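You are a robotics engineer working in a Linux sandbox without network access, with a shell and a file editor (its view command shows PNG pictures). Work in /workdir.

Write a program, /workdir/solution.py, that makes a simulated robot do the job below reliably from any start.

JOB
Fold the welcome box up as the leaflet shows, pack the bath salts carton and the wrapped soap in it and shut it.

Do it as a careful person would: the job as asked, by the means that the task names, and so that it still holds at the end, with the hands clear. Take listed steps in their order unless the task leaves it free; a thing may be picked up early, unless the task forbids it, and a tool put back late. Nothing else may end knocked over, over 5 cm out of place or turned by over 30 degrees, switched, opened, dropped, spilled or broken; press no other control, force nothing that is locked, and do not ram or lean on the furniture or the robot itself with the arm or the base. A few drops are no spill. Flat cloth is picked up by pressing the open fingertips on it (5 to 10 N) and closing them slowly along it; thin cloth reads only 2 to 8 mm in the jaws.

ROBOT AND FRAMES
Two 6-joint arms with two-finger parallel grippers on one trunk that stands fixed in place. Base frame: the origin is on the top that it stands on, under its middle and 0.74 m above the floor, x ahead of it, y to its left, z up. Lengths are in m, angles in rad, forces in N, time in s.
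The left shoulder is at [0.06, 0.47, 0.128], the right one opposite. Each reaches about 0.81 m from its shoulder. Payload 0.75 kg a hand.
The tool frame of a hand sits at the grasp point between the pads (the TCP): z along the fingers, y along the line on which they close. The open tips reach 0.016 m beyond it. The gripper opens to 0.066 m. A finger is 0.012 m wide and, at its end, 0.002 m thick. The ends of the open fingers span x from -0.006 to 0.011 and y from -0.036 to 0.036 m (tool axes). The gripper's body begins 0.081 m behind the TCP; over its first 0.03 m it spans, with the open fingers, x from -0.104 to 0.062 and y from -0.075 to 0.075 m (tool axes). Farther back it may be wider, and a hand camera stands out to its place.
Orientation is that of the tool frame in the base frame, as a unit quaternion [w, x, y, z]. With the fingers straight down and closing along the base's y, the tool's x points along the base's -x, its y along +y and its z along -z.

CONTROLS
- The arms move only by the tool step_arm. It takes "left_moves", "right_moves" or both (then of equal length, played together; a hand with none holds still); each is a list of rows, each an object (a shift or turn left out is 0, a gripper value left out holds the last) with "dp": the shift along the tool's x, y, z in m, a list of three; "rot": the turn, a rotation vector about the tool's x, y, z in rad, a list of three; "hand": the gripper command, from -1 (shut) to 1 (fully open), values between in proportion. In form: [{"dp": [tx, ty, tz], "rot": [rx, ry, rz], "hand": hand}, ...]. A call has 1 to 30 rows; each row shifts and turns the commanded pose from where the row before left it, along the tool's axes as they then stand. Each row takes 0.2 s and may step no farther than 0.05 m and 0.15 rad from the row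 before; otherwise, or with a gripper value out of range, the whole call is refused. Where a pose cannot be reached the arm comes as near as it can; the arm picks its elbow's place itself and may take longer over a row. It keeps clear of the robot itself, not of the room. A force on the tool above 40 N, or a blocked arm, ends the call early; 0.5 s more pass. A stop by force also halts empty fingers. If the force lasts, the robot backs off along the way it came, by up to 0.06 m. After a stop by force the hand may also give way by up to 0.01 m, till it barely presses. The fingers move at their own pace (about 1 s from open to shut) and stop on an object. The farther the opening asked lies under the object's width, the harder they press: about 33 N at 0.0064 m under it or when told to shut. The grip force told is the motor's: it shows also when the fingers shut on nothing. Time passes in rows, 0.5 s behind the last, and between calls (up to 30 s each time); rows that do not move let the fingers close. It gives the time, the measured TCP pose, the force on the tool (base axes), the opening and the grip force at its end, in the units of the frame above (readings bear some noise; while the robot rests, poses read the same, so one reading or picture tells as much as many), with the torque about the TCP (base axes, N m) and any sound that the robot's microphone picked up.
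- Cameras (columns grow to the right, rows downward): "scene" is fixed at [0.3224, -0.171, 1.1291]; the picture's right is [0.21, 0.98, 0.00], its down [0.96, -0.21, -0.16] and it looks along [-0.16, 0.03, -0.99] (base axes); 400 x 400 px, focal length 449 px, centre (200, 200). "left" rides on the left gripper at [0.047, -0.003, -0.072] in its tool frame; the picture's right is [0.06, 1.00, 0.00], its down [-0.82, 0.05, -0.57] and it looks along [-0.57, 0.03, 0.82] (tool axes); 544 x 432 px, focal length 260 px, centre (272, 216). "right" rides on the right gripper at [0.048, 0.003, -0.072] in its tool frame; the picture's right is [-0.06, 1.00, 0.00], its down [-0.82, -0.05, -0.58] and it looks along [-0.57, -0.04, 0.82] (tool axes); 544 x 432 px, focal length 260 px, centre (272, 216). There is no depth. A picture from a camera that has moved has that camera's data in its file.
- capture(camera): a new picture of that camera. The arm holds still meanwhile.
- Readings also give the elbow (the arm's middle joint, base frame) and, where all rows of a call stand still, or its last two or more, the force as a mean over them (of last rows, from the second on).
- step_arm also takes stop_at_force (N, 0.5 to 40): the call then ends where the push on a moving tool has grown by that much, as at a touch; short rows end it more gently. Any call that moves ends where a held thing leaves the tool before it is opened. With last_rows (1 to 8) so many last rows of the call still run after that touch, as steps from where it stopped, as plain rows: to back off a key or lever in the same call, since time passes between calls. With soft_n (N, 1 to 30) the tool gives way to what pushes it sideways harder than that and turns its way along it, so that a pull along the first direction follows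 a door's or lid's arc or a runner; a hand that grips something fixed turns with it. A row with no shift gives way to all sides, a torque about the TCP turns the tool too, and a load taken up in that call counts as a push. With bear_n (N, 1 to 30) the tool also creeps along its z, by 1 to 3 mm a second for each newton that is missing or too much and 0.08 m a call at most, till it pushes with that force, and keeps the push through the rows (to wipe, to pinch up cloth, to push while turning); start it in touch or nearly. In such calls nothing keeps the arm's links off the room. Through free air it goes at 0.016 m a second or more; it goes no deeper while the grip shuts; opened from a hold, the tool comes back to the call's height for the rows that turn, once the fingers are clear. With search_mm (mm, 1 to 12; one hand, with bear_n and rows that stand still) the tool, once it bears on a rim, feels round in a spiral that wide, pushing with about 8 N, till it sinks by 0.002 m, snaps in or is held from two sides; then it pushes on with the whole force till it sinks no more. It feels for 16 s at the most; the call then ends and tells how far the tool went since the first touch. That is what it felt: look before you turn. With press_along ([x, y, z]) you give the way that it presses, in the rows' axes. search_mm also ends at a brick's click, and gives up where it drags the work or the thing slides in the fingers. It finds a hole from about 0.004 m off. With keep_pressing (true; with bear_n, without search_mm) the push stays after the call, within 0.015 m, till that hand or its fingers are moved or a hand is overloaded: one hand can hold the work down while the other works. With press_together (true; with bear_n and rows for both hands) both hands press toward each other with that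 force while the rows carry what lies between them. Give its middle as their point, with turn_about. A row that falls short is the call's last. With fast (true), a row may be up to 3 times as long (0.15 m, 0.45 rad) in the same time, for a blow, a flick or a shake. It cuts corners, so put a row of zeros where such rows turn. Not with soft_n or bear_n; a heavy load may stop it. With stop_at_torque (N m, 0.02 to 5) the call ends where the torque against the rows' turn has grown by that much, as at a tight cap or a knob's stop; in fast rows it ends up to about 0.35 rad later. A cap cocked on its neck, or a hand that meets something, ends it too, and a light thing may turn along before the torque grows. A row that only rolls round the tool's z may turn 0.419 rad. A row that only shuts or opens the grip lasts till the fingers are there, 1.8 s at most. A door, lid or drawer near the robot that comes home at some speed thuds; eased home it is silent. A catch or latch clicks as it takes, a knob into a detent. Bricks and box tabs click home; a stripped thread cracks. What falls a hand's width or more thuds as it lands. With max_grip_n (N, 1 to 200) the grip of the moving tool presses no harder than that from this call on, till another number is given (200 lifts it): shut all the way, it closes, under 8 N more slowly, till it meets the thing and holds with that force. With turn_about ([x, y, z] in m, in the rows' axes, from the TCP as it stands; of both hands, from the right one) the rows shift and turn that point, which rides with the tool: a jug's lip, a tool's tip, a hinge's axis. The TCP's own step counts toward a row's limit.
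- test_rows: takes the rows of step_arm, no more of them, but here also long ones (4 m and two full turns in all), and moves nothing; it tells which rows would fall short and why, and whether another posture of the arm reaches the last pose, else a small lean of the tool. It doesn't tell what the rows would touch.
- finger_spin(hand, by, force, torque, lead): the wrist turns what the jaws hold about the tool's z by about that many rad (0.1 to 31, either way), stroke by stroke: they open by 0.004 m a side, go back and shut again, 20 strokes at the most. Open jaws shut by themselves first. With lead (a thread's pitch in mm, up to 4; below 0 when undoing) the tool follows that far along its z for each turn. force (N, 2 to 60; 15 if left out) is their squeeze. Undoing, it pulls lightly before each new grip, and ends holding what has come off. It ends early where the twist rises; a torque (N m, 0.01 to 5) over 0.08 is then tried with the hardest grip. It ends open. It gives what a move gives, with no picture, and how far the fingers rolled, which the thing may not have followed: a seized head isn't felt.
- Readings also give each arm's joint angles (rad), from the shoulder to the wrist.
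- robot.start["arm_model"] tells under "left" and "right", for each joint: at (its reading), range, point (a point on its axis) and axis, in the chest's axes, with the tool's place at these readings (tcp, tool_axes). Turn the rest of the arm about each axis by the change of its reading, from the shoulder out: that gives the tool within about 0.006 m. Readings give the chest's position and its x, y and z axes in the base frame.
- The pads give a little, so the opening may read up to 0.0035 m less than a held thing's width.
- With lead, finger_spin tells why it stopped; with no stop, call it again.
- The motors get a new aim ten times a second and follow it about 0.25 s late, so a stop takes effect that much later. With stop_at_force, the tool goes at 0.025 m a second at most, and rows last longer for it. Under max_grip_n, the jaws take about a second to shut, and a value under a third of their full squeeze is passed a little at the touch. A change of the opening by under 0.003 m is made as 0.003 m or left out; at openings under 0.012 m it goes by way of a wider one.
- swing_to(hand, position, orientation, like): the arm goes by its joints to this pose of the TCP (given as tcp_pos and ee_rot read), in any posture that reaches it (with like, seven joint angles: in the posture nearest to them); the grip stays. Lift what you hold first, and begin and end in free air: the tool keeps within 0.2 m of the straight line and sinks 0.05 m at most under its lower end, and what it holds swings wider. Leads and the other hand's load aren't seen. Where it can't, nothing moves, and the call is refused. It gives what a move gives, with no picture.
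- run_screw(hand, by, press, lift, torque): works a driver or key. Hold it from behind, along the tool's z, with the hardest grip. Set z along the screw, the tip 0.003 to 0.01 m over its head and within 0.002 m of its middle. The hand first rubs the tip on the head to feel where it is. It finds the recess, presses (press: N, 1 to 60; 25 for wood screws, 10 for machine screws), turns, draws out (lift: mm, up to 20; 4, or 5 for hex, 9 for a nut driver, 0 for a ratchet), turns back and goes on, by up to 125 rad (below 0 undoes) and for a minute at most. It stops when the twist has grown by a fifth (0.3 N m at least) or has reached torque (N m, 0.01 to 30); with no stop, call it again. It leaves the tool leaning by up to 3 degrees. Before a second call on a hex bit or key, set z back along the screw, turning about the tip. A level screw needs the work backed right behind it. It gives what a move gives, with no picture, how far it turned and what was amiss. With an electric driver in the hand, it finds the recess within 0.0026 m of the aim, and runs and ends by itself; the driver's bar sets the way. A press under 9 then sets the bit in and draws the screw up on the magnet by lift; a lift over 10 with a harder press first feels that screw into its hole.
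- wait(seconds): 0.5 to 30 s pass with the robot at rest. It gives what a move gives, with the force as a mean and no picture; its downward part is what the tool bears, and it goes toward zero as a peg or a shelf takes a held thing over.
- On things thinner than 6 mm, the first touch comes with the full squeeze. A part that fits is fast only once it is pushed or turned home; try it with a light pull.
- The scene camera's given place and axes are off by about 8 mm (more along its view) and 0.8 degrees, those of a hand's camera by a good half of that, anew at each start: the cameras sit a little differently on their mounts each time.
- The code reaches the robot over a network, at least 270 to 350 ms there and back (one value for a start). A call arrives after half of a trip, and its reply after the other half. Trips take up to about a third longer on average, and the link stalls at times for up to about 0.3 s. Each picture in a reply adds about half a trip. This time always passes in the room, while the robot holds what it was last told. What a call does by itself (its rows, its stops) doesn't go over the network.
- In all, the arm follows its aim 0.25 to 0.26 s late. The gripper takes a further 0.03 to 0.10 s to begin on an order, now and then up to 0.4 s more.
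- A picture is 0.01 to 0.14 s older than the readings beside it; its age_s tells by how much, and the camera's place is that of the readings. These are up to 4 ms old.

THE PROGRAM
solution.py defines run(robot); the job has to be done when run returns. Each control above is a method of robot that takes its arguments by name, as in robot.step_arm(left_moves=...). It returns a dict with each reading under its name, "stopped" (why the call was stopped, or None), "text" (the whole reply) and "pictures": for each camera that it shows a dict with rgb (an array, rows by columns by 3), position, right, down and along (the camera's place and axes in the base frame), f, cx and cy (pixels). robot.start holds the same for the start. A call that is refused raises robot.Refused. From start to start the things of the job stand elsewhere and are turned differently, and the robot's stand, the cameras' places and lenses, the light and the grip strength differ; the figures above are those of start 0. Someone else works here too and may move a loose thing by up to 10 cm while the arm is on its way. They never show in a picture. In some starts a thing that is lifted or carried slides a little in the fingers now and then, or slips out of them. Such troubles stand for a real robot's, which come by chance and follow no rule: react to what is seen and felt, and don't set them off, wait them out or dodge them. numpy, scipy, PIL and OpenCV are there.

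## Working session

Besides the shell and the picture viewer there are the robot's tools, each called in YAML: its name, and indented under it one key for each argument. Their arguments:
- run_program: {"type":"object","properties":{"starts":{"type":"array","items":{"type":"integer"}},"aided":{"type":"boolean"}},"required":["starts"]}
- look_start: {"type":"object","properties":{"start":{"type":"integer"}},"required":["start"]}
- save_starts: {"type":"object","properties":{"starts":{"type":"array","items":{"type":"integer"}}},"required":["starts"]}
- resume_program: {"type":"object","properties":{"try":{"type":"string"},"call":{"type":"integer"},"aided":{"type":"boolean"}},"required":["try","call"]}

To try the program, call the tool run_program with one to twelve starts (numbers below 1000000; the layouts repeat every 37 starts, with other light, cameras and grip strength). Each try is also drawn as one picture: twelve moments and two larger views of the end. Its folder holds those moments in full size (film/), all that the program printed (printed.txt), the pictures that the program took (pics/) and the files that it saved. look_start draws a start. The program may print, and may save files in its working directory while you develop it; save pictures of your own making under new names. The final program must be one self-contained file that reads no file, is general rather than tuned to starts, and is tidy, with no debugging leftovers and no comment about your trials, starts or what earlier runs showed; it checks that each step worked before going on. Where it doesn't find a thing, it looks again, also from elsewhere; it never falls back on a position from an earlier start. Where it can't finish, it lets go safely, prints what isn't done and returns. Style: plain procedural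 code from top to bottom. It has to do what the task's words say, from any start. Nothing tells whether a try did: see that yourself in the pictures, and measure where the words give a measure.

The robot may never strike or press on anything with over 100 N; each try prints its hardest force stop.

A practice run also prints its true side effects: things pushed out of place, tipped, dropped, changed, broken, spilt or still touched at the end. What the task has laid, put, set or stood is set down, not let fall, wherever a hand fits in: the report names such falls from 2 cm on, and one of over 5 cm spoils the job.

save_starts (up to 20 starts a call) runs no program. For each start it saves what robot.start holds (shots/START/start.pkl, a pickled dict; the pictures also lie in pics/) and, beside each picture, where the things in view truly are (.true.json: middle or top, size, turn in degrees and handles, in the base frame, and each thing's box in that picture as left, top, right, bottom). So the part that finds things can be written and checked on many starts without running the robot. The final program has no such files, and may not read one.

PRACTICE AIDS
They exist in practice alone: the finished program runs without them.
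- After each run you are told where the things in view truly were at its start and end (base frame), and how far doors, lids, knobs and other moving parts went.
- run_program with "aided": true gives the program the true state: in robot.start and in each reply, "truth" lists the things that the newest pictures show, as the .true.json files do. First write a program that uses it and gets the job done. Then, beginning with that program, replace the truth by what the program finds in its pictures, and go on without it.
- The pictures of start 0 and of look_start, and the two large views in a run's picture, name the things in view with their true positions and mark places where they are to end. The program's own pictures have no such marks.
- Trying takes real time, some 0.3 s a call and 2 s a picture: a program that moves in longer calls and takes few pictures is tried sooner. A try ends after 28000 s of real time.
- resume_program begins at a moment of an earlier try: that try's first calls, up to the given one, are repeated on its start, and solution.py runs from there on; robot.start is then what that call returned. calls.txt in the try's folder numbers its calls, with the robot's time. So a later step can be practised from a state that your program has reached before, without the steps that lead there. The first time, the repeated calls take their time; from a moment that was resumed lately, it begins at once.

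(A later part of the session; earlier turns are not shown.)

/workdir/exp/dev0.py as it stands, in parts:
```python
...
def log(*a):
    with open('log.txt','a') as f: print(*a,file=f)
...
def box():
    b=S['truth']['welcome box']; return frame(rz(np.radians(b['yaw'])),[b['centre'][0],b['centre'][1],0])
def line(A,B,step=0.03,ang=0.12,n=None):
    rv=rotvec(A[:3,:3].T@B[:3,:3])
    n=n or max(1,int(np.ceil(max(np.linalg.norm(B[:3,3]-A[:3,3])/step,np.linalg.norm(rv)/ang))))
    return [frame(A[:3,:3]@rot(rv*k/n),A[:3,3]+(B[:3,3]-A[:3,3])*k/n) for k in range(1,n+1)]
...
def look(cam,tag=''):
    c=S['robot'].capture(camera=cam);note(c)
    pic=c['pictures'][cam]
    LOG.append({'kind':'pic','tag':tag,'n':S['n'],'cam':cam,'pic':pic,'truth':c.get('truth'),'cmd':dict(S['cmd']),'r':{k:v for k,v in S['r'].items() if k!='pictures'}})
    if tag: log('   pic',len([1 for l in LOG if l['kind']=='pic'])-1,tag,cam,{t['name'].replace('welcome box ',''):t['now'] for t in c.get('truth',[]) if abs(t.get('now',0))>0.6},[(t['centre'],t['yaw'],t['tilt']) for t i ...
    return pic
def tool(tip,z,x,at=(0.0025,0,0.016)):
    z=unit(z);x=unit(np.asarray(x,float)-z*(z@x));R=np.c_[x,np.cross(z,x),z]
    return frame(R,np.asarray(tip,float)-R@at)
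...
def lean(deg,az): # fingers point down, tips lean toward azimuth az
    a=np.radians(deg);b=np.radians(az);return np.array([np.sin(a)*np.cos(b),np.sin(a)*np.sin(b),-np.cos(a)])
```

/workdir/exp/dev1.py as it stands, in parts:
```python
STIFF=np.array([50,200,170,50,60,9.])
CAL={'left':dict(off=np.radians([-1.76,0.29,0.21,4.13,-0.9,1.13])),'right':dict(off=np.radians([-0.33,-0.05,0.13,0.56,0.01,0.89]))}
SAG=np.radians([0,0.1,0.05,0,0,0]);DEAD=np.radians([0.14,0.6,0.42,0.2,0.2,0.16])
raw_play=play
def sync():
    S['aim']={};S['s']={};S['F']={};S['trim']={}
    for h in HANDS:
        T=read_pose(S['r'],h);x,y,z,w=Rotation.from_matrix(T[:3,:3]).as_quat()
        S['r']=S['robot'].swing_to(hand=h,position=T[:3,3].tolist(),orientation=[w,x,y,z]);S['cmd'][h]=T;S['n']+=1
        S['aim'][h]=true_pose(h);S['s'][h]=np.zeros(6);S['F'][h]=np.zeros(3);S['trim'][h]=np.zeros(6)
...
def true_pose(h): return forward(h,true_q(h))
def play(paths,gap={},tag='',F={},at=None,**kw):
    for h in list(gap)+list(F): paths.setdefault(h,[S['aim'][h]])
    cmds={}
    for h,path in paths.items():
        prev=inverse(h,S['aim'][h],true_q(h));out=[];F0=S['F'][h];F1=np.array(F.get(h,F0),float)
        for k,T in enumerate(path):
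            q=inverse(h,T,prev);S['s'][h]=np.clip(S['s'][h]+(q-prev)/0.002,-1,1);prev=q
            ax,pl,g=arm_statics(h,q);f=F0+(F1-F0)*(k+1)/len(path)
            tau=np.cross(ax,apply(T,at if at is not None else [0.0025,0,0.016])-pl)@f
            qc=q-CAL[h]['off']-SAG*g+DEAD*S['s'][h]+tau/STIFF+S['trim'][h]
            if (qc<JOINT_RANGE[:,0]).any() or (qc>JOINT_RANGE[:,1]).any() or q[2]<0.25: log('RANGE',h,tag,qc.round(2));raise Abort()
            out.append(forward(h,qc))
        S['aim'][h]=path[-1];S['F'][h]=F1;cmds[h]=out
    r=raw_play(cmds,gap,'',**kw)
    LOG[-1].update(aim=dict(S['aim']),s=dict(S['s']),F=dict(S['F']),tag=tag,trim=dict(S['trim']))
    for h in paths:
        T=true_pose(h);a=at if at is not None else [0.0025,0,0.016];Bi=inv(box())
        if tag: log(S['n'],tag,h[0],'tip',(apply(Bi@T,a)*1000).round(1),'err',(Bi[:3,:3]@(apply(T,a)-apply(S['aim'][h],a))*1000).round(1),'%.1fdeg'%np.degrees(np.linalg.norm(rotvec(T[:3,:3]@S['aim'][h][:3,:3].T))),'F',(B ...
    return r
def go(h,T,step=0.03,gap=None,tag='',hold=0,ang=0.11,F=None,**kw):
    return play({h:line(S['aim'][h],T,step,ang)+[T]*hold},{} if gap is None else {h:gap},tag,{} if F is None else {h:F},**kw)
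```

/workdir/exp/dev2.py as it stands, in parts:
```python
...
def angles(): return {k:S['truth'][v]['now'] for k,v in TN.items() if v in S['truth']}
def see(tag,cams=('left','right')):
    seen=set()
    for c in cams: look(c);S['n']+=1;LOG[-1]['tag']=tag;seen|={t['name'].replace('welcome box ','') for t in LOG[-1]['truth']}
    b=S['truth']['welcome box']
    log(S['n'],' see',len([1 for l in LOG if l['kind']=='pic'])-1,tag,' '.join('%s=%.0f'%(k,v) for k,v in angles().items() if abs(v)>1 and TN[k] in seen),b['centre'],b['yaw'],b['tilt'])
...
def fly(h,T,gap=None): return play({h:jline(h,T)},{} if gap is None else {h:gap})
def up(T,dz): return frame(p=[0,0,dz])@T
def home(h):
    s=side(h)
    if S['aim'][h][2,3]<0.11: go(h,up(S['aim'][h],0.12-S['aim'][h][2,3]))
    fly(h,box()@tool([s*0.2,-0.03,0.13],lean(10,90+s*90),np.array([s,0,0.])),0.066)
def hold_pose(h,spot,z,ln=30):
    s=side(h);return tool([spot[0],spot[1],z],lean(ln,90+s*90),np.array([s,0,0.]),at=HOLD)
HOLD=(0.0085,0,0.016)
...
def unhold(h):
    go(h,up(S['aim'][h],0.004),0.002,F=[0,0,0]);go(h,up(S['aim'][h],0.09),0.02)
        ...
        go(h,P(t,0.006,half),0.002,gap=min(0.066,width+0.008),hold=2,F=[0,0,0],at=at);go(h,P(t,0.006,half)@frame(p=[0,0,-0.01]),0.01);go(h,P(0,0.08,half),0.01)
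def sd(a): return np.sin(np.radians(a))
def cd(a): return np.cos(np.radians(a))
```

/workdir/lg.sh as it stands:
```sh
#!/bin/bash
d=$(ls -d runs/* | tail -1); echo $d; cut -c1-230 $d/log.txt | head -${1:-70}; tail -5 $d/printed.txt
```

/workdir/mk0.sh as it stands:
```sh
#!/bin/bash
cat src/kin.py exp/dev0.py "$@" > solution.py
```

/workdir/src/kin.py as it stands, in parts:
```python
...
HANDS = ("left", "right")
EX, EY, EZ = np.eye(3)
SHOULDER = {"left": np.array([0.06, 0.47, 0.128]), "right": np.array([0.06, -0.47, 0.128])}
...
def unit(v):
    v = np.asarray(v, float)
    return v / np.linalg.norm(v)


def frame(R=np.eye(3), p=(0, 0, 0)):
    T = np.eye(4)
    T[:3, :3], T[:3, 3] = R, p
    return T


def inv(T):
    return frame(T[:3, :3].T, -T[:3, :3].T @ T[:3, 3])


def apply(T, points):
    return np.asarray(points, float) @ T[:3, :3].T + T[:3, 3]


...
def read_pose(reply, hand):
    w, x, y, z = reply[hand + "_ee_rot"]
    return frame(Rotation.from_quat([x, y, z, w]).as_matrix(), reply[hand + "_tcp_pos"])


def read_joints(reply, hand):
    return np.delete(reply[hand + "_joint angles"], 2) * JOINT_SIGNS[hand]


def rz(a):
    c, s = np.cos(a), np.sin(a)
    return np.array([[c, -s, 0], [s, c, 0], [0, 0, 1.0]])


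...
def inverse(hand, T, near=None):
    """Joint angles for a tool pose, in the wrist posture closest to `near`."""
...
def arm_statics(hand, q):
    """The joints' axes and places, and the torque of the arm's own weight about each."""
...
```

```bash
cd /workdir && cat >> exp/dev2.py <<'EOF'
def force(h): return np.array(S['r'][h+'_contact_force'])
def touch(h,T,want,at):
    go(h,up(T,0.008),0.015,at=at);go(h,up(T,0.003),0.002,at=at);F0=force(h)
    for k in range(10):
        z=apply(true_pose(h),at)[2];go(h,up(S['aim'][h],-0.001),at=at)
        if force(h)[2]-F0[2]>2.5: break
    for k in range(4):
        miss=want-(force(h)[2]-F0[2])
        if miss<1.5: break
        go(h,S['aim'][h],F=S['F'][h]-EZ*miss,at=at)
    return F0
def hold(h,spot,ln=30,F=6,z=0.0016):
    B=box();fly(h,B@hold_pose(h,spot,0.09,ln),0.002);touch(h,B@hold_pose(h,spot,z,ln),F,HOLD)
EOF
cat > exp/e12.py <<'EOF'
def trial(h,o,name,c,out,L,ln,F1,top,F2,step=1.5):
    look(h);B=box();out=np.array(out,float);c=np.array(c,float);w=B[:3,:3]@out
    z=-EZ*cd(ln)-out*sd(ln);x=np.cross(EZ,out);gap=0.03;at=(0.0025,0.0147,0.016)
    z0=0.002*sd(ln)
    def P(t,dx=0,dz=0): return B@tool(c+out*(L*cd(t)+dx)+EZ*(z0+L*sd(t)+dz),z,x,at=at)
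    go(h,P(0,0.003,0.012),0.01,gap=gap);touch(h,P(0,0.003),6,at)
    txt='%s ln %d F %d %d:'%(name,ln,F1,F2)
    def rep():
        p=apply(inv(B)@true_pose(h),at)-c;F=force(h);return ' (%.1f %.1f F%.0f %.0f)'%((p@out-L)*1000,p[2]*1000,F@w,F[2])
    txt+=rep();H=S['aim'][o];x0=last=apply(true_pose(o),HOLD)@w
    for k in range(10):
        go(o,frame(p=w*0.001)@S['aim'][o],F=S['F'][o]+w*1.5,at=HOLD);now=apply(true_pose(o),HOLD)@w;txt+=' %.1f/%.0f/%.0f'%((now-x0)*1000,-force(o)@w,force(o)[2])
        if now-x0>0.008 or (now-x0>0.0015 and now-last<0.0004): break
        last=now
    go(h,S['aim'][h],F=S['F'][h]-w*F1,at=at);txt+=rep();t0=0
    for t in (top/3,top):
        play({h:[P(a,0.003) for a in np.linspace(t0,t,int((t-t0)/step)+2)[1:]]},F={h:-w*F2},at=at);t0=t;look(h);txt+=' | %.0f'%angles()[name]+rep()
    log(txt)
    go(h,P(top,0.02),0.005,F=[0,0,0]);go(o,frame(p=-w*0.002)@H,0.002,F=S['F'][o]*EZ-4*w,at=HOLD);go(o,H,F=S['F'][o]*EZ,at=HOLD);unhold(o)
def main(robot):
    sync()
    home('left');home('right')
    fly('left',box()@tool([0.21,0,0.06],lean(20,180),EY))
    V=((4,4),(8,6))
    for ln in (24,30,36):
        for F1,F2 in V:
            hold('right',[-0.07,0],20,10)
            trial('left','right','outer+',[0.0857,0,0],EX,0.1176,ln,F1,13,F2)
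    home('right');home('left')
    fly('left',box()@tool([0.04,-0.12,0.06],lean(20,90),EX))
    for ln in (24,30,36):
        for F1,F2 in V:
            hold('right',[0.02,0.04],45,10)
            trial('left','right','front',[0.03,-0.056,0],-EY,0.0568,ln,F1,15,F2)
EOF
./mk0.sh src/model.py exp/dev1.py exp/dev2.py exp/e12.py
```

```text
(no output)
```

run_program:
  starts: [12]
  aided: true

```text
start 12: the program ran to its end; ended at 470 s after 355 calls; force stops 0; side effects: none; picture: runs/020_start12/film.png
truly, at the start (base frame, m): welcome box middle [0.215, 0.034, 0.001], turned 98.0 degrees; bath salts carton middle [0.115, -0.314, 0.009], turned -32.0 degrees; welcome box inside top [0.212, 0.034, 0.002], turned 98.0 degrees; wrapped soap middle [0.015, -0.176, 0.009], turned -127.0 degrees; welcome box left inner wall middle [0.24, -0.14, 0.001], turned to 0.0 degrees (shut 90.0, open 0.0); welcome box left wall top middle [0.236, -0.11, 0.001], turned to 0.0 degrees (shut 90.0, open 0.0); welcome box left outer wall middle [0.231, -0.079, 0.001], turned to -0.0 degrees (shut 90.0, open 0.0); welcome box right inner wall middle [0.191, 0.208, 0.001], turned to 0.0 degrees (shut 90.0, open 0.0); welcome box left front ear middle [0.313, -0.061, 0.001], turned to -0.0 degrees (shut 90.0, open 0.0); welcome box right front ear middle [0.283, 0.153, 0.001], turned to -0.0 degrees (shut 90.0, open 0.0); welcome box left back ear middle [0.148, -0.084, 0.001], turned to 0.0 degrees (shut 90.0, open 0.0); welcome box right wall top middle [0.195, 0.178, 0.001], turned to 0.0 degrees (shut 90.0, open 0.0)
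truly, at the end (base frame, m): welcome box middle [0.205, -0.001, 0.001], turned 95.0 degrees; bath salts carton middle [0.115, -0.314, 0.009], turned -32.0 degrees; welcome box inside top [0.201, -0.001, 0.002], turned 95.0 degrees; wrapped soap middle [0.007, -0.184, 0.009], turned -122.0 degrees; welcome box front wall middle [0.289, 0.007, 0.001], turned to 0.5 degrees (shut 90.0, open 0.0); welcome box right front ear middle [0.279, 0.114, 0.001], turned to 0.2 degrees (shut 90.0, open 0.0); welcome box back wall middle [0.121, -0.008, 0.001], turned to 0.0 degrees (shut 90.0, open 0.0); welcome box left front ear middle [0.297, -0.101, 0.001], turned to 0.4 degrees (shut 90.0, open 0.0); welcome box right outer wall middle [0.196, 0.114, 0.001], turned to 0.0 degrees (shut 90.0, open 0.0); welcome box right back ear middle [0.114, 0.1, 0.001], turned to 0.4 degrees (shut 90.0, open 0.0); welcome box left outer wall middle [0.215, -0.115, 0.001], turned to 0.0 degrees (shut 90.0, open 0.0); welcome box left back ear middle [0.132, -0.115, 0.001], turned to 0.0 degrees (shut 90.0, open 0.0); welcome box right wall top middle [0.193, 0.144, 0.001], turned to 0.0 degrees (shut 90.0, open 0.0); welcome box lid middle [0.038, -0.015, 0.001], turned to -0.0 degrees (shut 90.0, open 0.0); welcome box left wall top middle [0.218, -0.145, 0.001], turned to 0.0 degrees (shut 90.0, open 0.0); welcome box right inner wall middle [0.191, 0.174, 0.001], turned to 0.0 degrees (shut 90.0, open 0.0)
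truly, parts that move: welcome box left inner wall turns from 90 (shut) to 0 (open) degrees: 0 at the start, 0 to 0 on the way, -0 at the end; welcome box left wall top turns from 90 (shut) to 0 (open) degrees: 0 at the start, 0 to 0 on the way, 0 at the end; welcome box left outer wall turns from 90 (shut) to 0 (open) degrees: -0 at the start, -0 to 0.3 on the way, 0 at the end; welcome box right inner wall turns from 90 (shut) to 0 (open) degrees: 0 at the start, -0.4 to 13.9 on the way, 0 at the end; welcome box left front ear turns from 90 (shut) to 0 (open) degrees: -0 at the start, -0 to 0.5 on the way, 0.4 at the end; welcome box right front ear turns from 90 (shut) to 0 (open) degrees: -0 at the start, -0 to 0.3 on the way, 0.2 at the end; welcome box left back ear turns from 90 (shut) to 0 (open) degrees: 0 at the start, 0 to 0.1 on the way, 0 at the end; welcome box right wall top turns from 90 (shut) to 0 (open) degrees: 0 at the start, -0.4 to 13.8 on the way, 0 at the end
```

```bash
cd /workdir && ./lg.sh
```

```text
runs/020_start12
outer+ ln 24 F 4 4: (4.8 0.6 F7 14) 0.5/7/11 2.3/7/9 3.5/8/10 7.0/6/6 10.2/7/8 (3.8 0.6 F5 4) | 0 (-0.8 12.4 F0 -2) | 0 (-3.8 30.2 F0 -2)
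outer+ ln 24 F 8 6: (5.3 0.1 F0 11) 0.1/7/16 1.6/8/16 3.0/9/13 3.9/12/13 6.9/8/10 10.4/7/8 (4.2 0.8 F9 5) | -0 (2.8 9.9 F8 -2) | 1 (-3.9 29.8 F4 -1)
outer+ ln 30 F 4 4: (6.1 0.4 F1 12) 0.2/6/8 2.4/5/6 5.1/6/6 8.0/5/5 14.2/5/2 (5.1 0.6 F4 7) | 0 (-0.6 12.1 F-0 -3) | 0 (-3.6 30.1 F-1 -1)
outer+ ln 30 F 8 6: (4.9 0.2 F-4 7) -0.0/8/15 1.3/9/14 2.9/11/15 3.6/10/13 6.8/10/12 11.8/6/6 (4.4 0.6 F7 6) | -0 (1.4 10.2 F6 -2) | 6 (-4.2 30.5 F1 -1)
outer+ ln 36 F 4 4: (5.2 0.5 F7 10) -0.0/7/17 2.3/9/14 4.0/9/14 4.5/9/13 8.5/10/10 (5.0 0.6 F6 7) | -0 (-0.3 11.7 F1 -1) | 0 (-3.6 29.1 F0 -2)
outer+ ln 36 F 8 6: (4.3 0.8 F6 10) 0.0/7/16 2.3/7/11 2.9/11/12 4.5/10/13 8.2/7/10 (4.0 1.0 F10 5) | -0 (1.6 10.4 F8 -1) | 2 (-3.4 29.6 F3 -2)
front ln 24 F 4 4: (2.2 -0.0 F4 12) 0.0/3/14 0.7/6/16 5.2/6/13 7.4/8/12 14.1/9/11 (7.3 0.5 F7 7) | 4 (7.0 5.1 F12 -0) | 9 (6.1 11.1 F9 -2)
front ln 24 F 8 6: (2.2 -0.1 F2 12) -0.0/3/16 0.8/6/16 4.0/6/14 7.4/8/12 12.3/8/10 (5.6 0.5 F14 11) | 6 (5.0 7.2 F10 -1) | 10 (4.3 11.2 F10 -2)
front ln 30 F 4 4: (3.6 0.3 F-3 6) 0.0/4/14 0.4/7/14 4.1/7/13 8.5/8/14 (5.1 0.5 F10 11) | 0 (-18.3 5.6 F-2 -1) | 0 (-17.5 11.4 F2 -2)
front ln 30 F 8 6: (2.6 0.2 F0 7) 0.0/3/16 0.1/7/15 5.1/7/14 7.0/10/16 12.0/10/13 (6.3 1.0 F10 5) | 5 (5.5 6.8 F12 -0) | 10 (5.1 11.9 F12 -2)
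front ln 36 F 4 4: (2.9 0.4 F1 7) 0.1/5/15 0.1/8/15 4.3/7/14 7.6/9/15 11.8/9/14 (8.1 0.7 F8 10) | 2 (7.1 3.4 F11 -0) | 10 (6.5 11.8 F10 -2)
front ln 36 F 8 6: (2.1 0.2 F4 10) 0.1/4/17 0.8/7/17 4.0/7/14 7.0/9/14 10.8/10/13 (5.5 1.2 F9 8) | 3 (5.4 5.2 F9 -1) | 10 (4.6 11.6 F12 -2)
```

```bash
cd /workdir
python3 - <<'EOF'
import json,numpy as np
for n in range(37):
    T={}
    for c in ('scene','left','right'):
        try:
            for t in json.load(open(f'/workdir/shots/{n}/pics/000_{c}.true.json'))['things']: T[t['name']]=t
        except Exception as e: pass
    b=T['welcome box'];o='%2d box %.2f %.2f %4d'%(n,*b['centre'][:2],b['yaw'])
    if 'leaflet' in T:
        l=T['leaflet'];a=np.radians(l['yaw']);R=np.array([[np.cos(a),-np.sin(a)],[np.sin(a),np.cos(a)]])
        c=np.array(l['centre'][:2])+np.array([[1,1],[1,-1],[-1,-1],[-1,1]])*np.array(l['size'][:2])/2@R.T
        c=c[np.argsort(abs(c[:,0]))[:2]];o+=' leaf (%.2f %.2f) (%.2f %.2f)'%tuple(c.ravel())
    for k,s in (('bath salts carton','C'),('wrapped soap','S'),('guest shampoo miniature','M')):
        if k in T: o+=' %s %.2f %.2f'%(s,*T[k]['centre'][:2])
    print(o)
EOF
```

```text
 0 box 0.18 -0.03  121 C 0.21 -0.30 S 0.03 -0.30
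 1 box 0.11 -0.15 -110 leaf (0.41 0.01) (0.45 -0.41) C 0.10 0.13 S 0.41 0.10 M 0.44 0.25
 2 box 0.06 -0.20  -58 leaf (0.36 -0.39) (0.44 0.02) C 0.20 0.10 S 0.36 0.08 M 0.44 0.25
 3 box 0.04 -0.19 -115 leaf (0.38 -0.01) (0.42 -0.43) C 0.21 0.24 S 0.32 0.09
 4 box 0.29 0.08  103 C 0.17 -0.27 S 0.03 -0.10
 5 box 0.08 -0.20 -105 leaf (0.43 0.04) (0.43 -0.38) C 0.25 0.15 S 0.34 0.00 M 0.44 0.25
 6 box 0.13 -0.13  -76 leaf (0.39 -0.41) (0.42 0.00) C 0.25 0.27 S 0.35 0.12 M 0.44 0.30
 7 box 0.23 0.06  110 C 0.20 -0.25 S 0.04 -0.16
 8 box 0.13 -0.23  -61 leaf (0.41 0.08) (0.44 -0.34) C 0.15 0.14 S 0.29 0.10 M 0.44 0.25
 9 box 0.24 0.02   90 C 0.26 -0.17 S 0.05 -0.13
10 box 0.16 -0.12 -127 leaf (0.42 0.12) (0.43 -0.30) C 0.20 0.10 S 0.30 0.11 M 0.44 0.25
11 box 0.08 -0.21 -118 leaf (0.41 -0.02) (0.44 -0.44) C 0.19 0.24 S 0.35 0.07 M 0.44 0.25
12 box 0.21 0.03   98 C 0.12 -0.31 S 0.01 -0.18
13 box 0.16 0.02   56 C 0.22 -0.20 S 0.11 -0.21
14 box 0.10 -0.18  -65 leaf (0.37 0.20) (0.39 -0.22) C 0.20 0.15 S 0.29 0.12 M 0.44 0.30
15 box 0.23 0.03   79 C 0.13 -0.26 S 0.01 -0.21
16 box 0.17 0.10  111 C 0.03 -0.14 S 0.11 -0.33
17 box 0.21 0.07   77 C 0.19 -0.23 S 0.05 -0.15
18 box 0.07 -0.15  -96 leaf (0.42 -0.04) (0.43 -0.46) C 0.16 0.08 S 0.39 0.05 M 0.44 0.25
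19 box 0.20 0.17  119 C 0.24 -0.26 S 0.15 -0.19
20 box 0.10 -0.21 -125 leaf (0.36 0.16) (0.40 -0.26) C 0.13 0.28 S 0.29 0.09
21 box 0.07 -0.16 -119 leaf (0.43 -0.47) (0.44 -0.05) C 0.15 0.25 S 0.33 0.15 M 0.44 0.25
22 box 0.12 -0.24 -124 leaf (0.38 -0.07) (0.42 -0.49) C 0.39 0.04 S -0.00 0.19 M 0.44 0.25
23 box 0.26 0.02  119 C 0.26 -0.30 S 0.03 -0.16
24 box 0.15 -0.16  -89 leaf (0.42 -0.39) (0.43 0.03) C 0.29 0.10 S 0.34 0.01
25 box 0.06 -0.20  -59 leaf (0.40 0.09) (0.40 -0.33) C 0.19 0.10 S 0.24 0.26
26 box 0.12 -0.15  -85 leaf (0.44 0.06) (0.44 -0.36) C 0.16 0.23 S 0.29 0.12
27 box 0.11 -0.21  -58 leaf (0.37 -0.42) (0.45 -0.01) C 0.28 0.05 S 0.45 0.07 M 0.44 0.25
28 box 0.06 -0.21  -95 leaf (0.30 -0.45) (0.41 -0.04) C 0.08 0.14 S 0.38 0.11 M 0.44 0.25
29 box 0.08 -0.17 -108 leaf (0.35 0.13) (0.39 -0.28) C 0.10 0.14 S 0.24 0.23 M 0.44 0.25
30 box 0.03 -0.16 -124 leaf (0.31 -0.01) (0.35 -0.43) C 0.12 0.20 S 0.31 0.08 M 0.39 0.30
31 box 0.06 -0.21  -89 leaf (0.34 -0.43) (0.39 -0.02) C 0.28 0.04 S 0.45 0.10 M 0.44 0.25
32 box 0.03 -0.19 -111 leaf (0.43 -0.41) (0.44 0.01) C 0.13 0.12 S 0.35 0.06
33 box 0.03 -0.17 -113 leaf (0.39 -0.40) (0.42 0.02) C 0.07 0.15 S 0.37 0.15 M 0.44 0.25
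34 box 0.15 0.09   76 C 0.16 -0.27 S 0.04 -0.20
35 box 0.09 -0.15  -87 leaf (0.39 -0.02) (0.40 -0.44) C 0.43 0.16 S 0.19 0.13 M 0.44 0.25
36 box 0.10 -0.21  -73 leaf (0.39 -0.44) (0.42 -0.02) C 0.35 0.03 S 0.30 0.17 M 0.44 0.25
```

```bash
cd /workdir && python3 - <<'EOF'
s=open('/workdir/exp/dev2.py').read()
s=s[:s.index('def home(h)')]
s+='''def sd(a): return np.sin(np.radians(a))
def cd(a): return np.cos(np.radians(a))
def force(h): return np.array(S['r'][h+'_contact_force'])
def rise(h,z=0.13):
    if S['aim'][h][2,3]<z-0.005: go(h,up(S['aim'][h],z-S['aim'][h][2,3]))
def home(h):
    s=1 if h=='left' else -1;rise(h)
    fly(h,tool([0.26,s*0.27,0.17],lean(12,-s*90),np.array([0,s,0.])),0.066)
HOLD=(0.0085,0,0.016)
def hold_pose(h,spot,z,ln,az=None):
    p=apply(box(),[spot[0],spot[1],z]);d=unit((SHOULDER[h]-p)*[1,1,0]) if az is None else box()[:3,:3]@unit(az)
    return tool(p,-EZ*cd(ln)-d*sd(ln),d,at=HOLD)
def touch(h,T,want,at):
    go(h,up(T,0.008),0.015,at=at);go(h,up(T,0.003),0.002,at=at);F0=force(h)
    for k in range(10):
        go(h,up(S['aim'][h],-0.001),at=at)
        if force(h)[2]-F0[2]>2.5: break
    for k in range(4):
        miss=want-(force(h)[2]-F0[2])
        if miss<1.5: break
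        go(h,S['aim'][h],F=S['F'][h]-EZ*miss*0.7,at=at)
    return F0
def hold(h,spot,ln=30,F=10,z=0.0016,az=None):
    T=hold_pose(h,spot,z,ln,az);fly(h,up(T,0.1),0.002);touch(h,T,F,HOLD)
def unhold(h):
    go(h,up(S['aim'][h],0.004),0.002,F=[0,0,0]);go(h,up(S['aim'][h],0.09),0.02)
def drag(Bt,spots):
    B=box();G={}
    for h in HANDS: hold(h,spots[h],20,6);G[h]=inv(B)@S['aim'][h]
    play({h:[T@G[h] for T in line(B,Bt,0.008,0.05)] for h in HANDS},tag='drag')
    play({h:line(S['aim'][h],up(S['aim'][h],0.006),0.002) for h in HANDS},F={h:[0,0,0] for h in HANDS})
    play({h:line(S['aim'][h],up(S['aim'][h],0.1)) for h in HANDS});see('dragged')
def pad_pose(c,out,r,t,ln,sgn,gap,dx=0,dz=0,face=0):
    """outer finger's pad tip at radius r, angle t about crease point c"""
    return box()@tool(c+out*(r*cd(t)+dx)+EZ*(r*sd(t)+dz),-EZ*cd(ln)-out*sd(ln),sgn*np.cross(EZ,out),at=(0.0025,sgn*gap/2,0.016))
def flip(h,c,out): return np.sign(np.cross(EZ,out)@(apply(inv(box()),SHOULDER[h])-c))
def scoop(h,c,out,L,top,dx=0.0015,sgn=None):
    c=np.array(c,float);sgn=sgn or flip(h,c,out);w=box()[:3,:3]@out;at=(0.0025,sgn*0.0147,0.016)
    P=lambda t,dx=0,dz=0:pad_pose(c,out,L,t,28-t*0.35,sgn,0.0294,dx,dz+0.001)
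    fly(h,P(0,dx,0.08),0.03);touch(h,P(0,dx),8,at)
    go(h,S['aim'][h],F=S['F'][h]-w*9,at=at,tag='preload');t0=0
    for t,F in ((6,9),(20,6),(35,5),(top,4)):
        play({h:[P(a) for a in np.linspace(t0,t,int((t-t0)/2)+2)[1:]]},F={h:-(w*cd(t)+EZ*sd(t))*F},at=at,tag='lift%d'%t);t0=t
    see('top',[h])
    go(h,P(top,0.012,0.012),0.004,F=[0,0,0]);go(h,P(top,0.012,0.04));see('scooped',[h])
'''
open('/workdir/exp/dev2.py','w').write(s)
EOF
cat > exp/e13.py <<'EOF'
def main(robot):
    sync()
    home('left');home('right')
    drag(frame(rz(np.radians(40)),[0.275,0.0,0]),{'left':[0.13,0],'right':[-0.11,-0.085]});home('right');home('left')
    hold('left',[-0.04,0.12],30)
    h='right';c=np.array([-0.04,-0.056,0]);L=0.0568
    scoop(h,c,-EY,L,55);sgn=flip(h,c,-EY)
    def C(t,dx=0,dz=0):
        ln=np.clip(30-(t-30)*0.5,0,30);d=0.014
        if t+ln<=90: return pad_pose(c,-EY,L,t,ln,sgn,0.0654,dx+0.001,dz)@frame(p=[0,0,d])
        return pad_pose(c,-EY,L-d,t,ln,sgn,0.0654,dx+0.001,dz)
    go(h,C(25,0.006,0.03),0.01,gap=0.066,hold=2);go(h,C(25,0.004),0.005);t0=25
    for t in (60,110):
        play({h:[C(a) for a in np.arange(t0+5,t+1,5)]},tag='carry');t0=t;see('c%d'%t,[h])
    play({h:[C(a) for a in (100,90,80,75)]});go(h,C(75,0,0.06));see('rel');unhold('left');home('right');home('left');see('end')
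    hold('right',[-0.03,0.04],25)
    scoop('left',[-0.03,0.2226,0],EY,0.0514,55)
    unhold('right');home('right');see('end')
EOF
./mk0.sh src/model.py exp/dev1.py exp/dev2.py exp/e13.py
```

```text
(no output)
```

run_program:
  starts: [12]
  aided: true

```text
start 12: the program ran to its end; ended at 164 s after 89 calls; force stops 0; side effects: none; picture: runs/021_start12/film.png
truly, at the start (base frame, m): welcome box middle [0.215, 0.034, 0.001], turned 98.0 degrees; bath salts carton middle [0.115, -0.314, 0.009], turned -32.0 degrees; welcome box inside top [0.212, 0.034, 0.002], turned 98.0 degrees; wrapped soap middle [0.015, -0.176, 0.009], turned -127.0 degrees; welcome box left inner wall middle [0.24, -0.14, 0.001], turned to 0.0 degrees (shut 90.0, open 0.0); welcome box left wall top middle [0.236, -0.11, 0.001], turned to 0.0 degrees (shut 90.0, open 0.0); welcome box left outer wall middle [0.231, -0.079, 0.001], turned to -0.0 degrees (shut 90.0, open 0.0); welcome box right inner wall middle [0.191, 0.208, 0.001], turned to 0.0 degrees (shut 90.0, open 0.0); welcome box left front ear middle [0.313, -0.061, 0.001], turned to -0.0 degrees (shut 90.0, open 0.0); welcome box right front ear middle [0.283, 0.153, 0.001], turned to -0.0 degrees (shut 90.0, open 0.0); welcome box left back ear middle [0.148, -0.084, 0.001], turned to 0.0 degrees (shut 90.0, open 0.0); welcome box right wall top middle [0.195, 0.178, 0.001], turned to 0.0 degrees (shut 90.0, open 0.0)
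truly, at the end (base frame, m): welcome box middle [0.27, -0.003, 0.001], turned 50.0 degrees; bath salts carton middle [0.115, -0.314, 0.009], turned -32.0 degrees; welcome box inside top [0.267, -0.001, 0.002], turned 50.0 degrees; wrapped soap middle [0.015, -0.176, 0.009], turned -127.0 degrees; welcome box tuck flap middle [0.079, 0.154, 0.001], turned to -0.3 degrees (shut 90.0, open 0.0); welcome box lid middle [0.141, 0.103, 0.001], turned to 0.1 degrees (shut 90.0, open 0.0); welcome box left lid wing middle [0.077, 0.028, 0.001], turned to 0.4 degrees (shut 90.0, open 0.0); welcome box right lid wing middle [0.202, 0.181, 0.001], turned to 0.2 degrees (shut 90.0, open 0.0); welcome box back wall middle [0.205, 0.05, 0.001], turned to -0.0 degrees (shut 90.0, open 0.0); welcome box left back ear middle [0.138, -0.034, 0.001], turned to 0.2 degrees (shut 90.0, open 0.0); welcome box left front ear middle [0.265, -0.139, 0.002], turned to 0.1 degrees (shut 90.0, open 0.0); welcome box right back ear middle [0.275, 0.133, 0.001], turned to 0.3 degrees (shut 90.0, open 0.0); welcome box left inner wall middle [0.158, -0.139, 0.001], turned to -0.0 degrees (shut 90.0, open 0.0); welcome box left wall top middle [0.178, -0.115, 0.001], turned to -0.0 degrees (shut 90.0, open 0.0); welcome box left outer wall middle [0.197, -0.092, 0.001], turned to 0.1 degrees (shut 90.0, open 0.0); leaflet middle [-0.229, 0.118, 0.133], turned 91.0 degrees
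truly, parts that move: welcome box left inner wall turns from 90 (shut) to 0 (open) degrees: 0 at the start, 0 to 0 on the way, -0 at the end; welcome box left wall top turns from 90 (shut) to 0 (open) degrees: 0 at the start, 0 to 0 on the way, -0 at the end; welcome box left outer wall turns from 90 (shut) to 0 (open) degrees: -0 at the start, -0 to 0.1 on the way, 0.1 at the end; welcome box right inner wall turns from 90 (shut) to 0 (open) degrees: 0 at the start, 0 to 0 on the way, -0 at the end; welcome box left front ear turns from 90 (shut) to 0 (open) degrees: -0 at the start, -0.1 to 0.1 on the way, 0.1 at the end; welcome box right front ear turns from 90 (shut) to 0 (open) degrees: -0 at the start, -0 to 0.1 on the way, 0.1 at the end; welcome box left back ear turns from 90 (shut) to 0 (open) degrees: 0 at the start, 0 to 0.2 on the way, 0.2 at the end; welcome box right wall top turns from 90 (shut) to 0 (open) degrees: 0 at the start, 0 to 0.5 on the way, 0.5 at the end
```

```bash
cd /workdir && ./lg.sh
```

```text
runs/021_start12
16 drag l tip [  25.7 -159.2    2.9] err [ 3.   2.  -2.8] 0.9deg F [3. 3. 2.] gap 1.6 0.2
16 drag r tip [-175.7  -14.6    4.2] err [-2.5 -2.6 -0.5] 0.4deg F [-4.  1.  3.] gap 3.0 0.0
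20  see 1 dragged  [0.267, -0.002, 0.001] 51.0 0
36 preload r tip [ -41.2 -111.6    1.3] err [-1.2  2.7 -0.7] 0.4deg F [  1. -12.  10.] gap 30.6 2.3
37 lift6 r tip [ -44.1 -110.4    1.5] err [-4.1  2.1 -5.5] 1.1deg F [  2. -11.  -2.] gap 31.5 5.1
38 lift20 r tip [-44.8 -82.7  15.3] err [-4.8 26.7 -5.1] 2.7deg F [ 1.  0. -1.] gap 29.7 0.1
39 lift35 r tip [-46.7 -83.4  25.6] err [-6.7 19.1 -8. ] 2.3deg F [ 0.  0. -1.] gap 29.7 0.1
40 lift55 r tip [-45.6 -78.1  38.5] err [-5.6 10.5 -9. ] 1.8deg F [ 0. -0. -3.] gap 29.7 0.2
41  see 2 top front=1 [0.266, -0.002, 0.001] 51.0 0
44  see 3 scooped front=1 [0.266, -0.002, 0.001] 51.0 0
47 carry r tip [-40.7 -49.7  40.1] err [-0.7  0.5 -4.1] 0.3deg F [-0.  0. -1.] gap 65.8 0.0
48  see 4 c60 front=1 [0.266, -0.002, 0.001] 51.0 0
49 carry r tip [-40.4 -10.   39.8] err [-0.4 -0.3 -0.5] 0.4deg F [-5. -1. -1.] gap 65.8 0.0
50  see 5 c110 front=1 [0.266, -0.002, 0.001] 51.0 0
54  see 7 rel front=1 [0.266, -0.002, 0.001] 51.0 0
62  see 9 end  [0.266, -0.001, 0.001] 50.0 0
75 preload l tip [-28.3 276.4   2.4] err [ 1.7  0.9 -0.6] 0.8deg F [ 1. 12. 14.] gap 30.1 1.4
76 lift6 l tip [-21.4 258.8   8.9] err [  8.6 -14.9   2.5] 2.2deg F [-1. -1. -2.] gap 29.7 0.0
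77 lift20 l tip [-23.6 261.8  17.9] err [ 6.4 -9.1 -0.6] 1.1deg F [-0. -0. -3.] gap 29.7 0.2
78 lift35 l tip [-24.2 258.8  28.3] err [ 5.8 -5.9 -2.2] 0.6deg F [-0.  1. -2.] gap 29.7 0.1
79 lift55 l tip [-24.8 250.3  38.5] err [ 5.2 -1.8 -4.6] 0.7deg F [ 2.  2. -1.] gap 29.7 0.0
80  see 10 top  [0.271, -0.002, 0.001] 51.0 0
83  see 11 scooped  [0.271, -0.002, 0.001] 51.0 0
89  see 13 end  [0.27, -0.003, 0.001] 50.0 0
```

```bash
cd /workdir && cat > cal5.py <<'EOF'
import sys,pickle,glob,numpy as np
exec(open('src/kin.py').read())
np.set_printoptions(precision=3,suppress=True,linewidth=220)
for h in HANDS:
    R=[]
    for d in sorted(glob.glob('runs/0*_start12')):
        if not 14<=int(d[5:8])<=21: continue
        prev=None
        for l in pickle.load(open(d+'/log.pkl','rb')):
            if l['kind']!='move' or h not in l['hands'] or 's' not in l: continue
            r=l['r'];T=read_pose(r,h);q=inverse(h,T,read_joints(r,h));qc=inverse(h,l['cmd'][h],q)
            ax,pl,g=arm_statics(h,q);tau=np.cross(ax,T[:3,3]-pl)@r[h+'_contact_force']+ax@r[h+'_torque']
            R.append((np.degrees(qc-q),l['s'][h],g,tau,np.linalg.norm(r[h+'_contact_force']),np.degrees(q-prev) if prev is not None else 0*q,np.linalg.norm(l['F'][h]),T[2,3]));prev=q
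    e,s,g,tau,F,dq,Fff,z=[np.array(a) for a in zip(*R)]
    for j in range(6):
        m=(Fff==0)&(F<6)&(z>0.03)&(abs(s[:,j])==1)&(dq[:,j]*s[:,j]>0.3)
        A=np.c_[s[m,j],g[m,j],s[m,j]*abs(g[m,j]),np.ones(m.sum())];w=np.ones(m.sum())
        for _ in range(8): x=np.linalg.lstsq(A*w[:,None],e[m,j]*w,rcond=1e-3)[0];res=e[m,j]-A@x;w=1/np.sqrt(1+(res/0.05)**2)
        y=np.linalg.lstsq(A*w[:,None],tau[m,j]*w,rcond=1e-3)[0]
        m2=(F>7)&(dq[:,j]*s[:,j]>0.25)&(abs(s[:,j])==1);A2=np.c_[s[m2,j],g[m2,j],s[m2,j]*abs(g[m2,j]),np.ones(m2.sum())]
        a=np.radians(e[m2,j]-A2@x);b=-(tau[m2,j]-A2@y);k=(b@b)/(a@b)
        print(h,j,m.sum(),'dead,sag,dead*g,c',x,'mad %.3f p90 %.3f'%(np.median(abs(res)),np.percentile(abs(res),90)),'g %.1f..%.1f'%(g[m,j].min(),g[m,j].max()),'tau',y,'K %.0f n %d'%(k,m2.sum()))
EOF
python3 cal5.py
```

```text
left 0 130 dead,sag,dead*g,c [ 0.127  0.     0.    -0.035] mad 0.078 p90 0.218 g 0.0..0.0 tau [-0.077  0.     0.    -0.057] K 105 n 73
left 1 152 dead,sag,dead*g,c [ 0.177 -0.113  0.064 -0.078] mad 0.090 p90 0.243 g 0.9..12.2 tau [-0.044  0.085 -0.033 -0.367] K 265 n 91
left 2 177 dead,sag,dead*g,c [-0.56  -0.283  0.235  0.762] mad 0.120 p90 0.379 g 2.9..4.6 tau [ 1.519  0.246 -0.586 -1.004] K 292 n 97
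left 3 143 dead,sag,dead*g,c [ 0.253 -1.068 -0.232  0.129] mad 0.160 p90 0.420 g -0.3..0.4 tau [-0.018 -0.047  0.157  0.003] K 70 n 83
left 4 170 dead,sag,dead*g,c [ 0.151 -0.071 -0.108 -0.05 ] mad 0.165 p90 0.425 g -0.4..0.4 tau [ 0.189 -0.558 -0.071 -0.003] K 244 n 121
left 5 170 dead,sag,dead*g,c [ 0.116  0.     0.    -0.024] mad 0.214 p90 0.525 g 0.0..0.0 tau [-0.002  0.     0.     0.005] K 16 n 113
right 0 47 dead,sag,dead*g,c [ 0.085  0.     0.    -0.024] mad 0.057 p90 0.161 g 0.0..0.0 tau [ 0.05   0.     0.    -0.014] K 68 n 62
right 1 75 dead,sag,dead*g,c [ 0.069 -0.074  0.086 -0.328] mad 0.066 p90 0.209 g 3.5..9.4 tau [-0.618  0.111  0.002 -0.608] K 261 n 69
right 2 79 dead,sag,dead*g,c [ 0.968 -0.055 -0.108 -0.238] mad 0.100 p90 0.288 g 3.9..4.7 tau [ 0.926 -0.07  -0.383  0.252] K 264 n 88
right 3 74 dead,sag,dead*g,c [ 0.162 -0.274  0.132  0.019] mad 0.143 p90 0.354 g -0.4..0.3 tau [ 0.003  0.194 -0.02   0.003] K 60 n 102
right 4 78 dead,sag,dead*g,c [ 0.299 -0.306  0.132  0.075] mad 0.149 p90 0.335 g -0.2..0.6 tau [ 0.016  0.345  0.173 -0.2  ] K 108 n 42
right 5 83 dead,sag,dead*g,c [ 0.162  0.     0.    -0.002] mad 0.188 p90 0.550 g 0.0..0.0 tau [0.018 0.    0.    0.   ] K 8 n 110
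```

```bash
cd /workdir && cat > cal6.py <<'EOF'
import sys,pickle,glob,numpy as np
exec(open('src/kin.py').read())
np.set_printoptions(precision=2,suppress=True,linewidth=220)
h='left';prev=None;k=0
for l in pickle.load(open('runs/020_start12/log.pkl','rb')):
    if l['kind']!='move' or h not in l['hands'] or 's' not in l: continue
    r=l['r'];T=read_pose(r,h);qr=read_joints(r,h);q=inverse(h,T,qr);qc=inverse(h,l['cmd'][h],q)
    if np.linalg.norm(r[h+'_contact_force'])<4.5 and not l['F'][h].any() and prev is not None:
        k+=1
        if k%2: print(l['n'],np.degrees(qc-q),l['s'][h].round(0),np.degrees(q-prev).round(1),np.degrees(q-qr))
    prev=q
EOF
python3 cal6.py | head -36
```

```text
5 [-0.07 -0.63  0.02 -0.05 -0.42 -0.49] [-1. -1.  1. -1. -1. -1.] [ -0.1  -3.6  19.8  -9.7 -24.  -81.4] [-0.06  0.01 -0.06  0.21  0.01 -0.14]
13 [-0.   -0.05  0.07 -0.28 -0.2   0.44] [-1.  1.  1. -1. -1.  1.] [ 0.1  0.8  0.3 -1.6 -0.9  1.6] [-0.04 -0.12 -0.01 -0.03 -0.13 -0.09]
25 [ 0.37 -0.71  0.15 -0.42 -0.04  0.44] [ 1. -1.  1. -1.  1.  1.] [ 2.9 -2.9  3.  -1.2  1.8  3.6] [ 0.06 -0.05 -0.03 -0.1   0.07 -0.01]
37 [-0.03  0.03  0.04  0.2  -0.31 -0.37] [-1.  1.  1. -1. -1.  1.] [-0.1  0.8  0.4 -2.1 -1.   2.8] [ 0.02 -0.11  0.07 -0.05 -0.18 -0.01]
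39 [-0.08 -0.08  0.04  0.11 -0.38 -0.31] [-1.  1.  1. -1. -1.  1.] [ 0.   0.2  0.   0.  -0.1  0. ] [ 0.04  0.01  0.03  0.24 -0.02 -0.07]
61 [ 0.07  0.02 -0.1  -0.44 -0.34  0.1 ] [ 1.  1.  1. -1. -1.  1.] [  1.4   6.4   0.6 -21.1  -6.4  22.9] [ 0.02 -0.02 -0.01  0.07 -0.   -0.13]
63 [-0.   -0.11  0.03 -0.42 -0.35  0.23] [ 1.  1.  1. -1. -1.  1.] [ 0.1  1.3  0.3 -3.  -0.9  3.3] [-0.07 -0.11 -0.01  0.42 -0.13 -0.46]
86 [-0.38 -0.08 -0.84  0.12 -0.5  -0.28] [-1.  1. -1. -1. -1.  1.] [-0.8  8.  -3.8 -5.4 -2.3  6.3] [-0.04  0.01  0.06  0.02  0.02 -0.12]
88 [ 0.02 -0.03  0.17 -0.85 -0.38  0.77] [-1.  1.  1. -1. -1.  1.] [-0.   1.1  0.3 -2.5 -0.7  2.5] [ 0.07  0.03 -0.04  0.1   0.04 -0.26]
112 [ 0.   -0.24 -0.7  -0.31 -0.14 -0.01] [ 1.  1. -1. -1. -1.  1.] [  1.5   8.3  -1.4 -23.   -2.1  26.2] [ 0.04 -0.02 -0.03 -0.11 -0.02 -0.03]
114 [-0.06 -0.07  0.04 -0.12 -0.26  0.19] [ 1.  1.  1. -1. -1.  1.] [-0.   1.   0.1 -2.1 -0.3  2.1] [-0.04  0.01  0.   -0.05 -0.   -0.14]
125 [ 0.29 -0.91 -0.01  0.38  0.4   0.13] [ 1. -1.  1.  1.  1.  1.] [ 3.6 -2.2  2.8  0.4  1.4  2.4] [ 0.05 -0.04  0.09 -0.12 -0.04 -0.01]
138 [ 0.03 -0.12  0.07 -0.07  0.12  0.34] [-1.  1.  1. -1. -1.  1.] [-0.1  0.7  0.2 -2.1 -0.5  2.1] [ 0.   -0.05  0.07 -0.08 -0.04 -0.04]
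140 [ 0.04 -0.06  0.21 -1.15 -0.36  1.29] [-1.  1.  1. -1. -1.  1.] [ 0.   0.2  0.1 -0.5 -0.1  0.5] [ 0.01 -0.06 -0.01  0.32  0.04 -0.35]
156 [-0.13 -1.01 -1.08  0.91  0.19 -0.9 ] [ 1. -1. -1.  1.  1. -1.] [  0.4 -10.9  -6.9  19.9  11.8 -24.1] [ 0.01  0.03  0.   -0.15  0.01 -0.03]
167 [-0.03 -0.75  0.26 -0.23 -0.38  0.16] [-1.  1.  1. -0. -1.  1.] [-0.   0.4 -0.2  0.  -0.2  0.2] [ 0.04  0.02 -0.02  0.08  0.02 -0.13]
169 [-0.02 -0.67  0.38 -0.11 -0.36  0.07] [-1.  1.  1. -0. -1.  1.] [-0.   0.1 -0.2  0.  -0.1  0.1] [ 0.03 -0.01  0.04  0.04 -0.17 -0.01]
194 [-0.1  -0.63 -0.43 -0.13 -0.23  0.11] [-1.  1.  1.  1. -1.  1.] [-0.   0.  -0.1  0.1  0.1  0.1] [-0.01  0.07  0.01 -0.    0.05 -0.05]
222 [ 0.09 -0.69  0.1  -0.15 -0.18 -0.1 ] [ 1.  1.  1. -0. -1.  1.] [ 0.1 -0.   0.3  0.  -0.7  0.4] [ 0.04 -0.08  0.04 -0.05 -0.03 -0.05]
224 [ 0.09 -0.64  0.17 -0.09 -0.32 -0.03] [ 1.  1.  1. -0. -1.  1.] [-0.  -0.   0.2  0.  -0.1  0.1] [ 0.04 -0.04  0.06 -0.04 -0.06  0.02]
248 [-0.05 -0.52 -0.2  -0.23 -0.12  0.29] [-1.  1.  1.  1. -1.  1.] [-0.   0.1  0.2  0.1 -0.3  0.1] [-0.03  0.1  -0.15  0.07  0.13 -0.15]
250 [-0.04 -0.38 -0.14 -0.25 -0.18  0.22] [-1.  1.  1.  1. -1.  1.] [ 0.  -0.   0.   0.  -0.1  0.1] [-0.04  0.09 -0.04  0.12  0.12 -0.11]
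252 [-0.1  -0.34 -0.14 -0.11 -0.27  0.19] [-1.  1.  1.  1. -1.  1.] [ 0.  -0.   0.1 -0.1 -0.2  0.2] [ 0.02  0.02  0.06 -0.07 -0.1   0.07]
276 [ 0.11 -0.57 -0.47 -0.25  0.16 -0.17] [ 1.  1.  1.  0. -1.  1.] [ 0.   0.2  0.3  0.1 -0.5  0.3] [ 0.02  0.02 -0.11 -0.04  0.01  0.  ]
301 [-0.05 -0.78 -0.31  0.02  0.04 -0.01] [-1.  1.  1.  1. -1.  1.] [ 0.   0.   0.6  0.1 -0.7  0.3] [ 0.11  0.01  0.08 -0.08  0.    0.08]
303 [-0.02 -0.42 -0.15 -0.1  -0.08  0.21] [-1.  1.  1.  1. -1.  1.] [-0.  -0.   0.1  0.  -0.2  0.1] [ 0.09  0.01  0.13 -0.08 -0.07  0.03]
```

```bash
cd /workdir && python3 - <<'EOF'
s=open('/workdir/exp/dev1.py').read()
s=s.replace("SAG=np.radians([0,0.1,0.05,0,0,0]);DEAD=np.radians([0.14,0.6,0.42,0.2,0.2,0.16])","SAG=np.radians([0,0.12,0.1,0.3,0.2,0]);DEAD=np.radians([0.12,0.13,0.13,0.2,0.2,0.16])")
s=s.replace("+DEAD*S['s'][h]","+(DEAD+0.0013*abs(g))*S['s'][h]").replace("[50,200,170,50,60,9.]","[55,210,190,50,70,9.]")
open('/workdir/exp/dev1.py','w').write(s)
s=open('/workdir/exp/dev2.py').read()
s=s.replace("hold(h,spots[h],20,6)","hold(h,spots[h],20,9)")
open('/workdir/exp/dev2.py','w').write(s)
s=open('/workdir/exp/dev0.py').read()
s=s.replace("LOG.append({'kind':'pic','tag':tag,'n':S['n'],'cam':cam,'pic':pic,","LOG.append({'kind':'pic','tag':tag,'n':S['n'],'cam':cam,'pic':dict(pic,rgb=cv2.imencode('.jpg',pic['rgb'],[1,97])[1].ravel()),")
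open('/workdir/exp/dev0.py','w').write(s)
EOF
cat > exp/e14.py <<'EOF'
def trial(h,name,c,out,L,ln,press,F,roll,face):
    c=np.array(c,float);sgn=flip(h,c,out);B=box();w=B[:3,:3]@out
    gap=0.0294 if face=='pad' else -0.004;at=(0.0025,sgn*gap/2,0.016)
    P=lambda t,dx=0,dz=0:pad_pose(c,out,L,t,ln+roll*min(t,12)/12,sgn,gap,dx,dz+(0.002 if face=='pad' else 0.004)*sd(ln))
    def rep():
        p=apply(inv(B)@true_pose(h),at)-c;f=force(h);return ' (%.1f %.1f F%.0f %.0f)'%((p@out-L)*1000,p[2]*1000,f@w,f[2])
    txt='%s %s ln %d pr %d F %d ro %d:'%(name,face,ln,press,F,roll)
    go(h,P(0,0.003,0.015),gap=max(gap,0));touch(h,P(0,0.003),press,at);txt+=rep()
    go(h,S['aim'][h],F=S['F'][h]-w*np.clip(F-force(h)@w,0,F),at=at);txt+=rep();t0=0
    for t in (7,17):
        play({h:[P(a) for a in np.linspace(t0,t,int((t-t0)/1.5)+2)[1:]]},F={h:-w*F},at=at);t0=t;txt+=rep()
    look(h);log(txt,'%.0f'%angles()[name],'%.0f'%((box()[:3,3]-B[:3,3])@w*1000))
    go(h,P(17,0.012,0.004),0.01,F=[0,0,0]);look(h)
    return angles()[name]<2.5
def main(robot):
    sync()
    home('left');home('right')
    drag(frame(rz(np.radians(35)),[0.275,0.0,0]),{'left':[0.13,0],'right':[-0.11,-0.085]});home('right');home('left')
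    rng=np.random.default_rng()
    for h,o,spot,name,c,out,L in (('right','left',[-0.04,0.12],'front',[-0.04,-0.056,0],-EY,0.0568),('left','right',[-0.03,0.04],'tuck',[-0.03,0.2226,0],EY,0.0514)):
        hold(o,spot,25,18)
        fly(h,pad_pose(np.array(c),out,L,0,10,flip(h,np.array(c),out),0.03,0,0.05),0.03);look(h)
        for k in range(16):
            if not trial(h,name,c,out,L,(0,10,20,35)[k%4],(10,20)[k//4%2],(5,9)[k//8%2],0,'pad'): break
        unhold(o);home(o);home(h)
EOF
./mk0.sh src/model.py exp/dev1.py exp/dev2.py exp/e14.py
```

```text
(no output)
```

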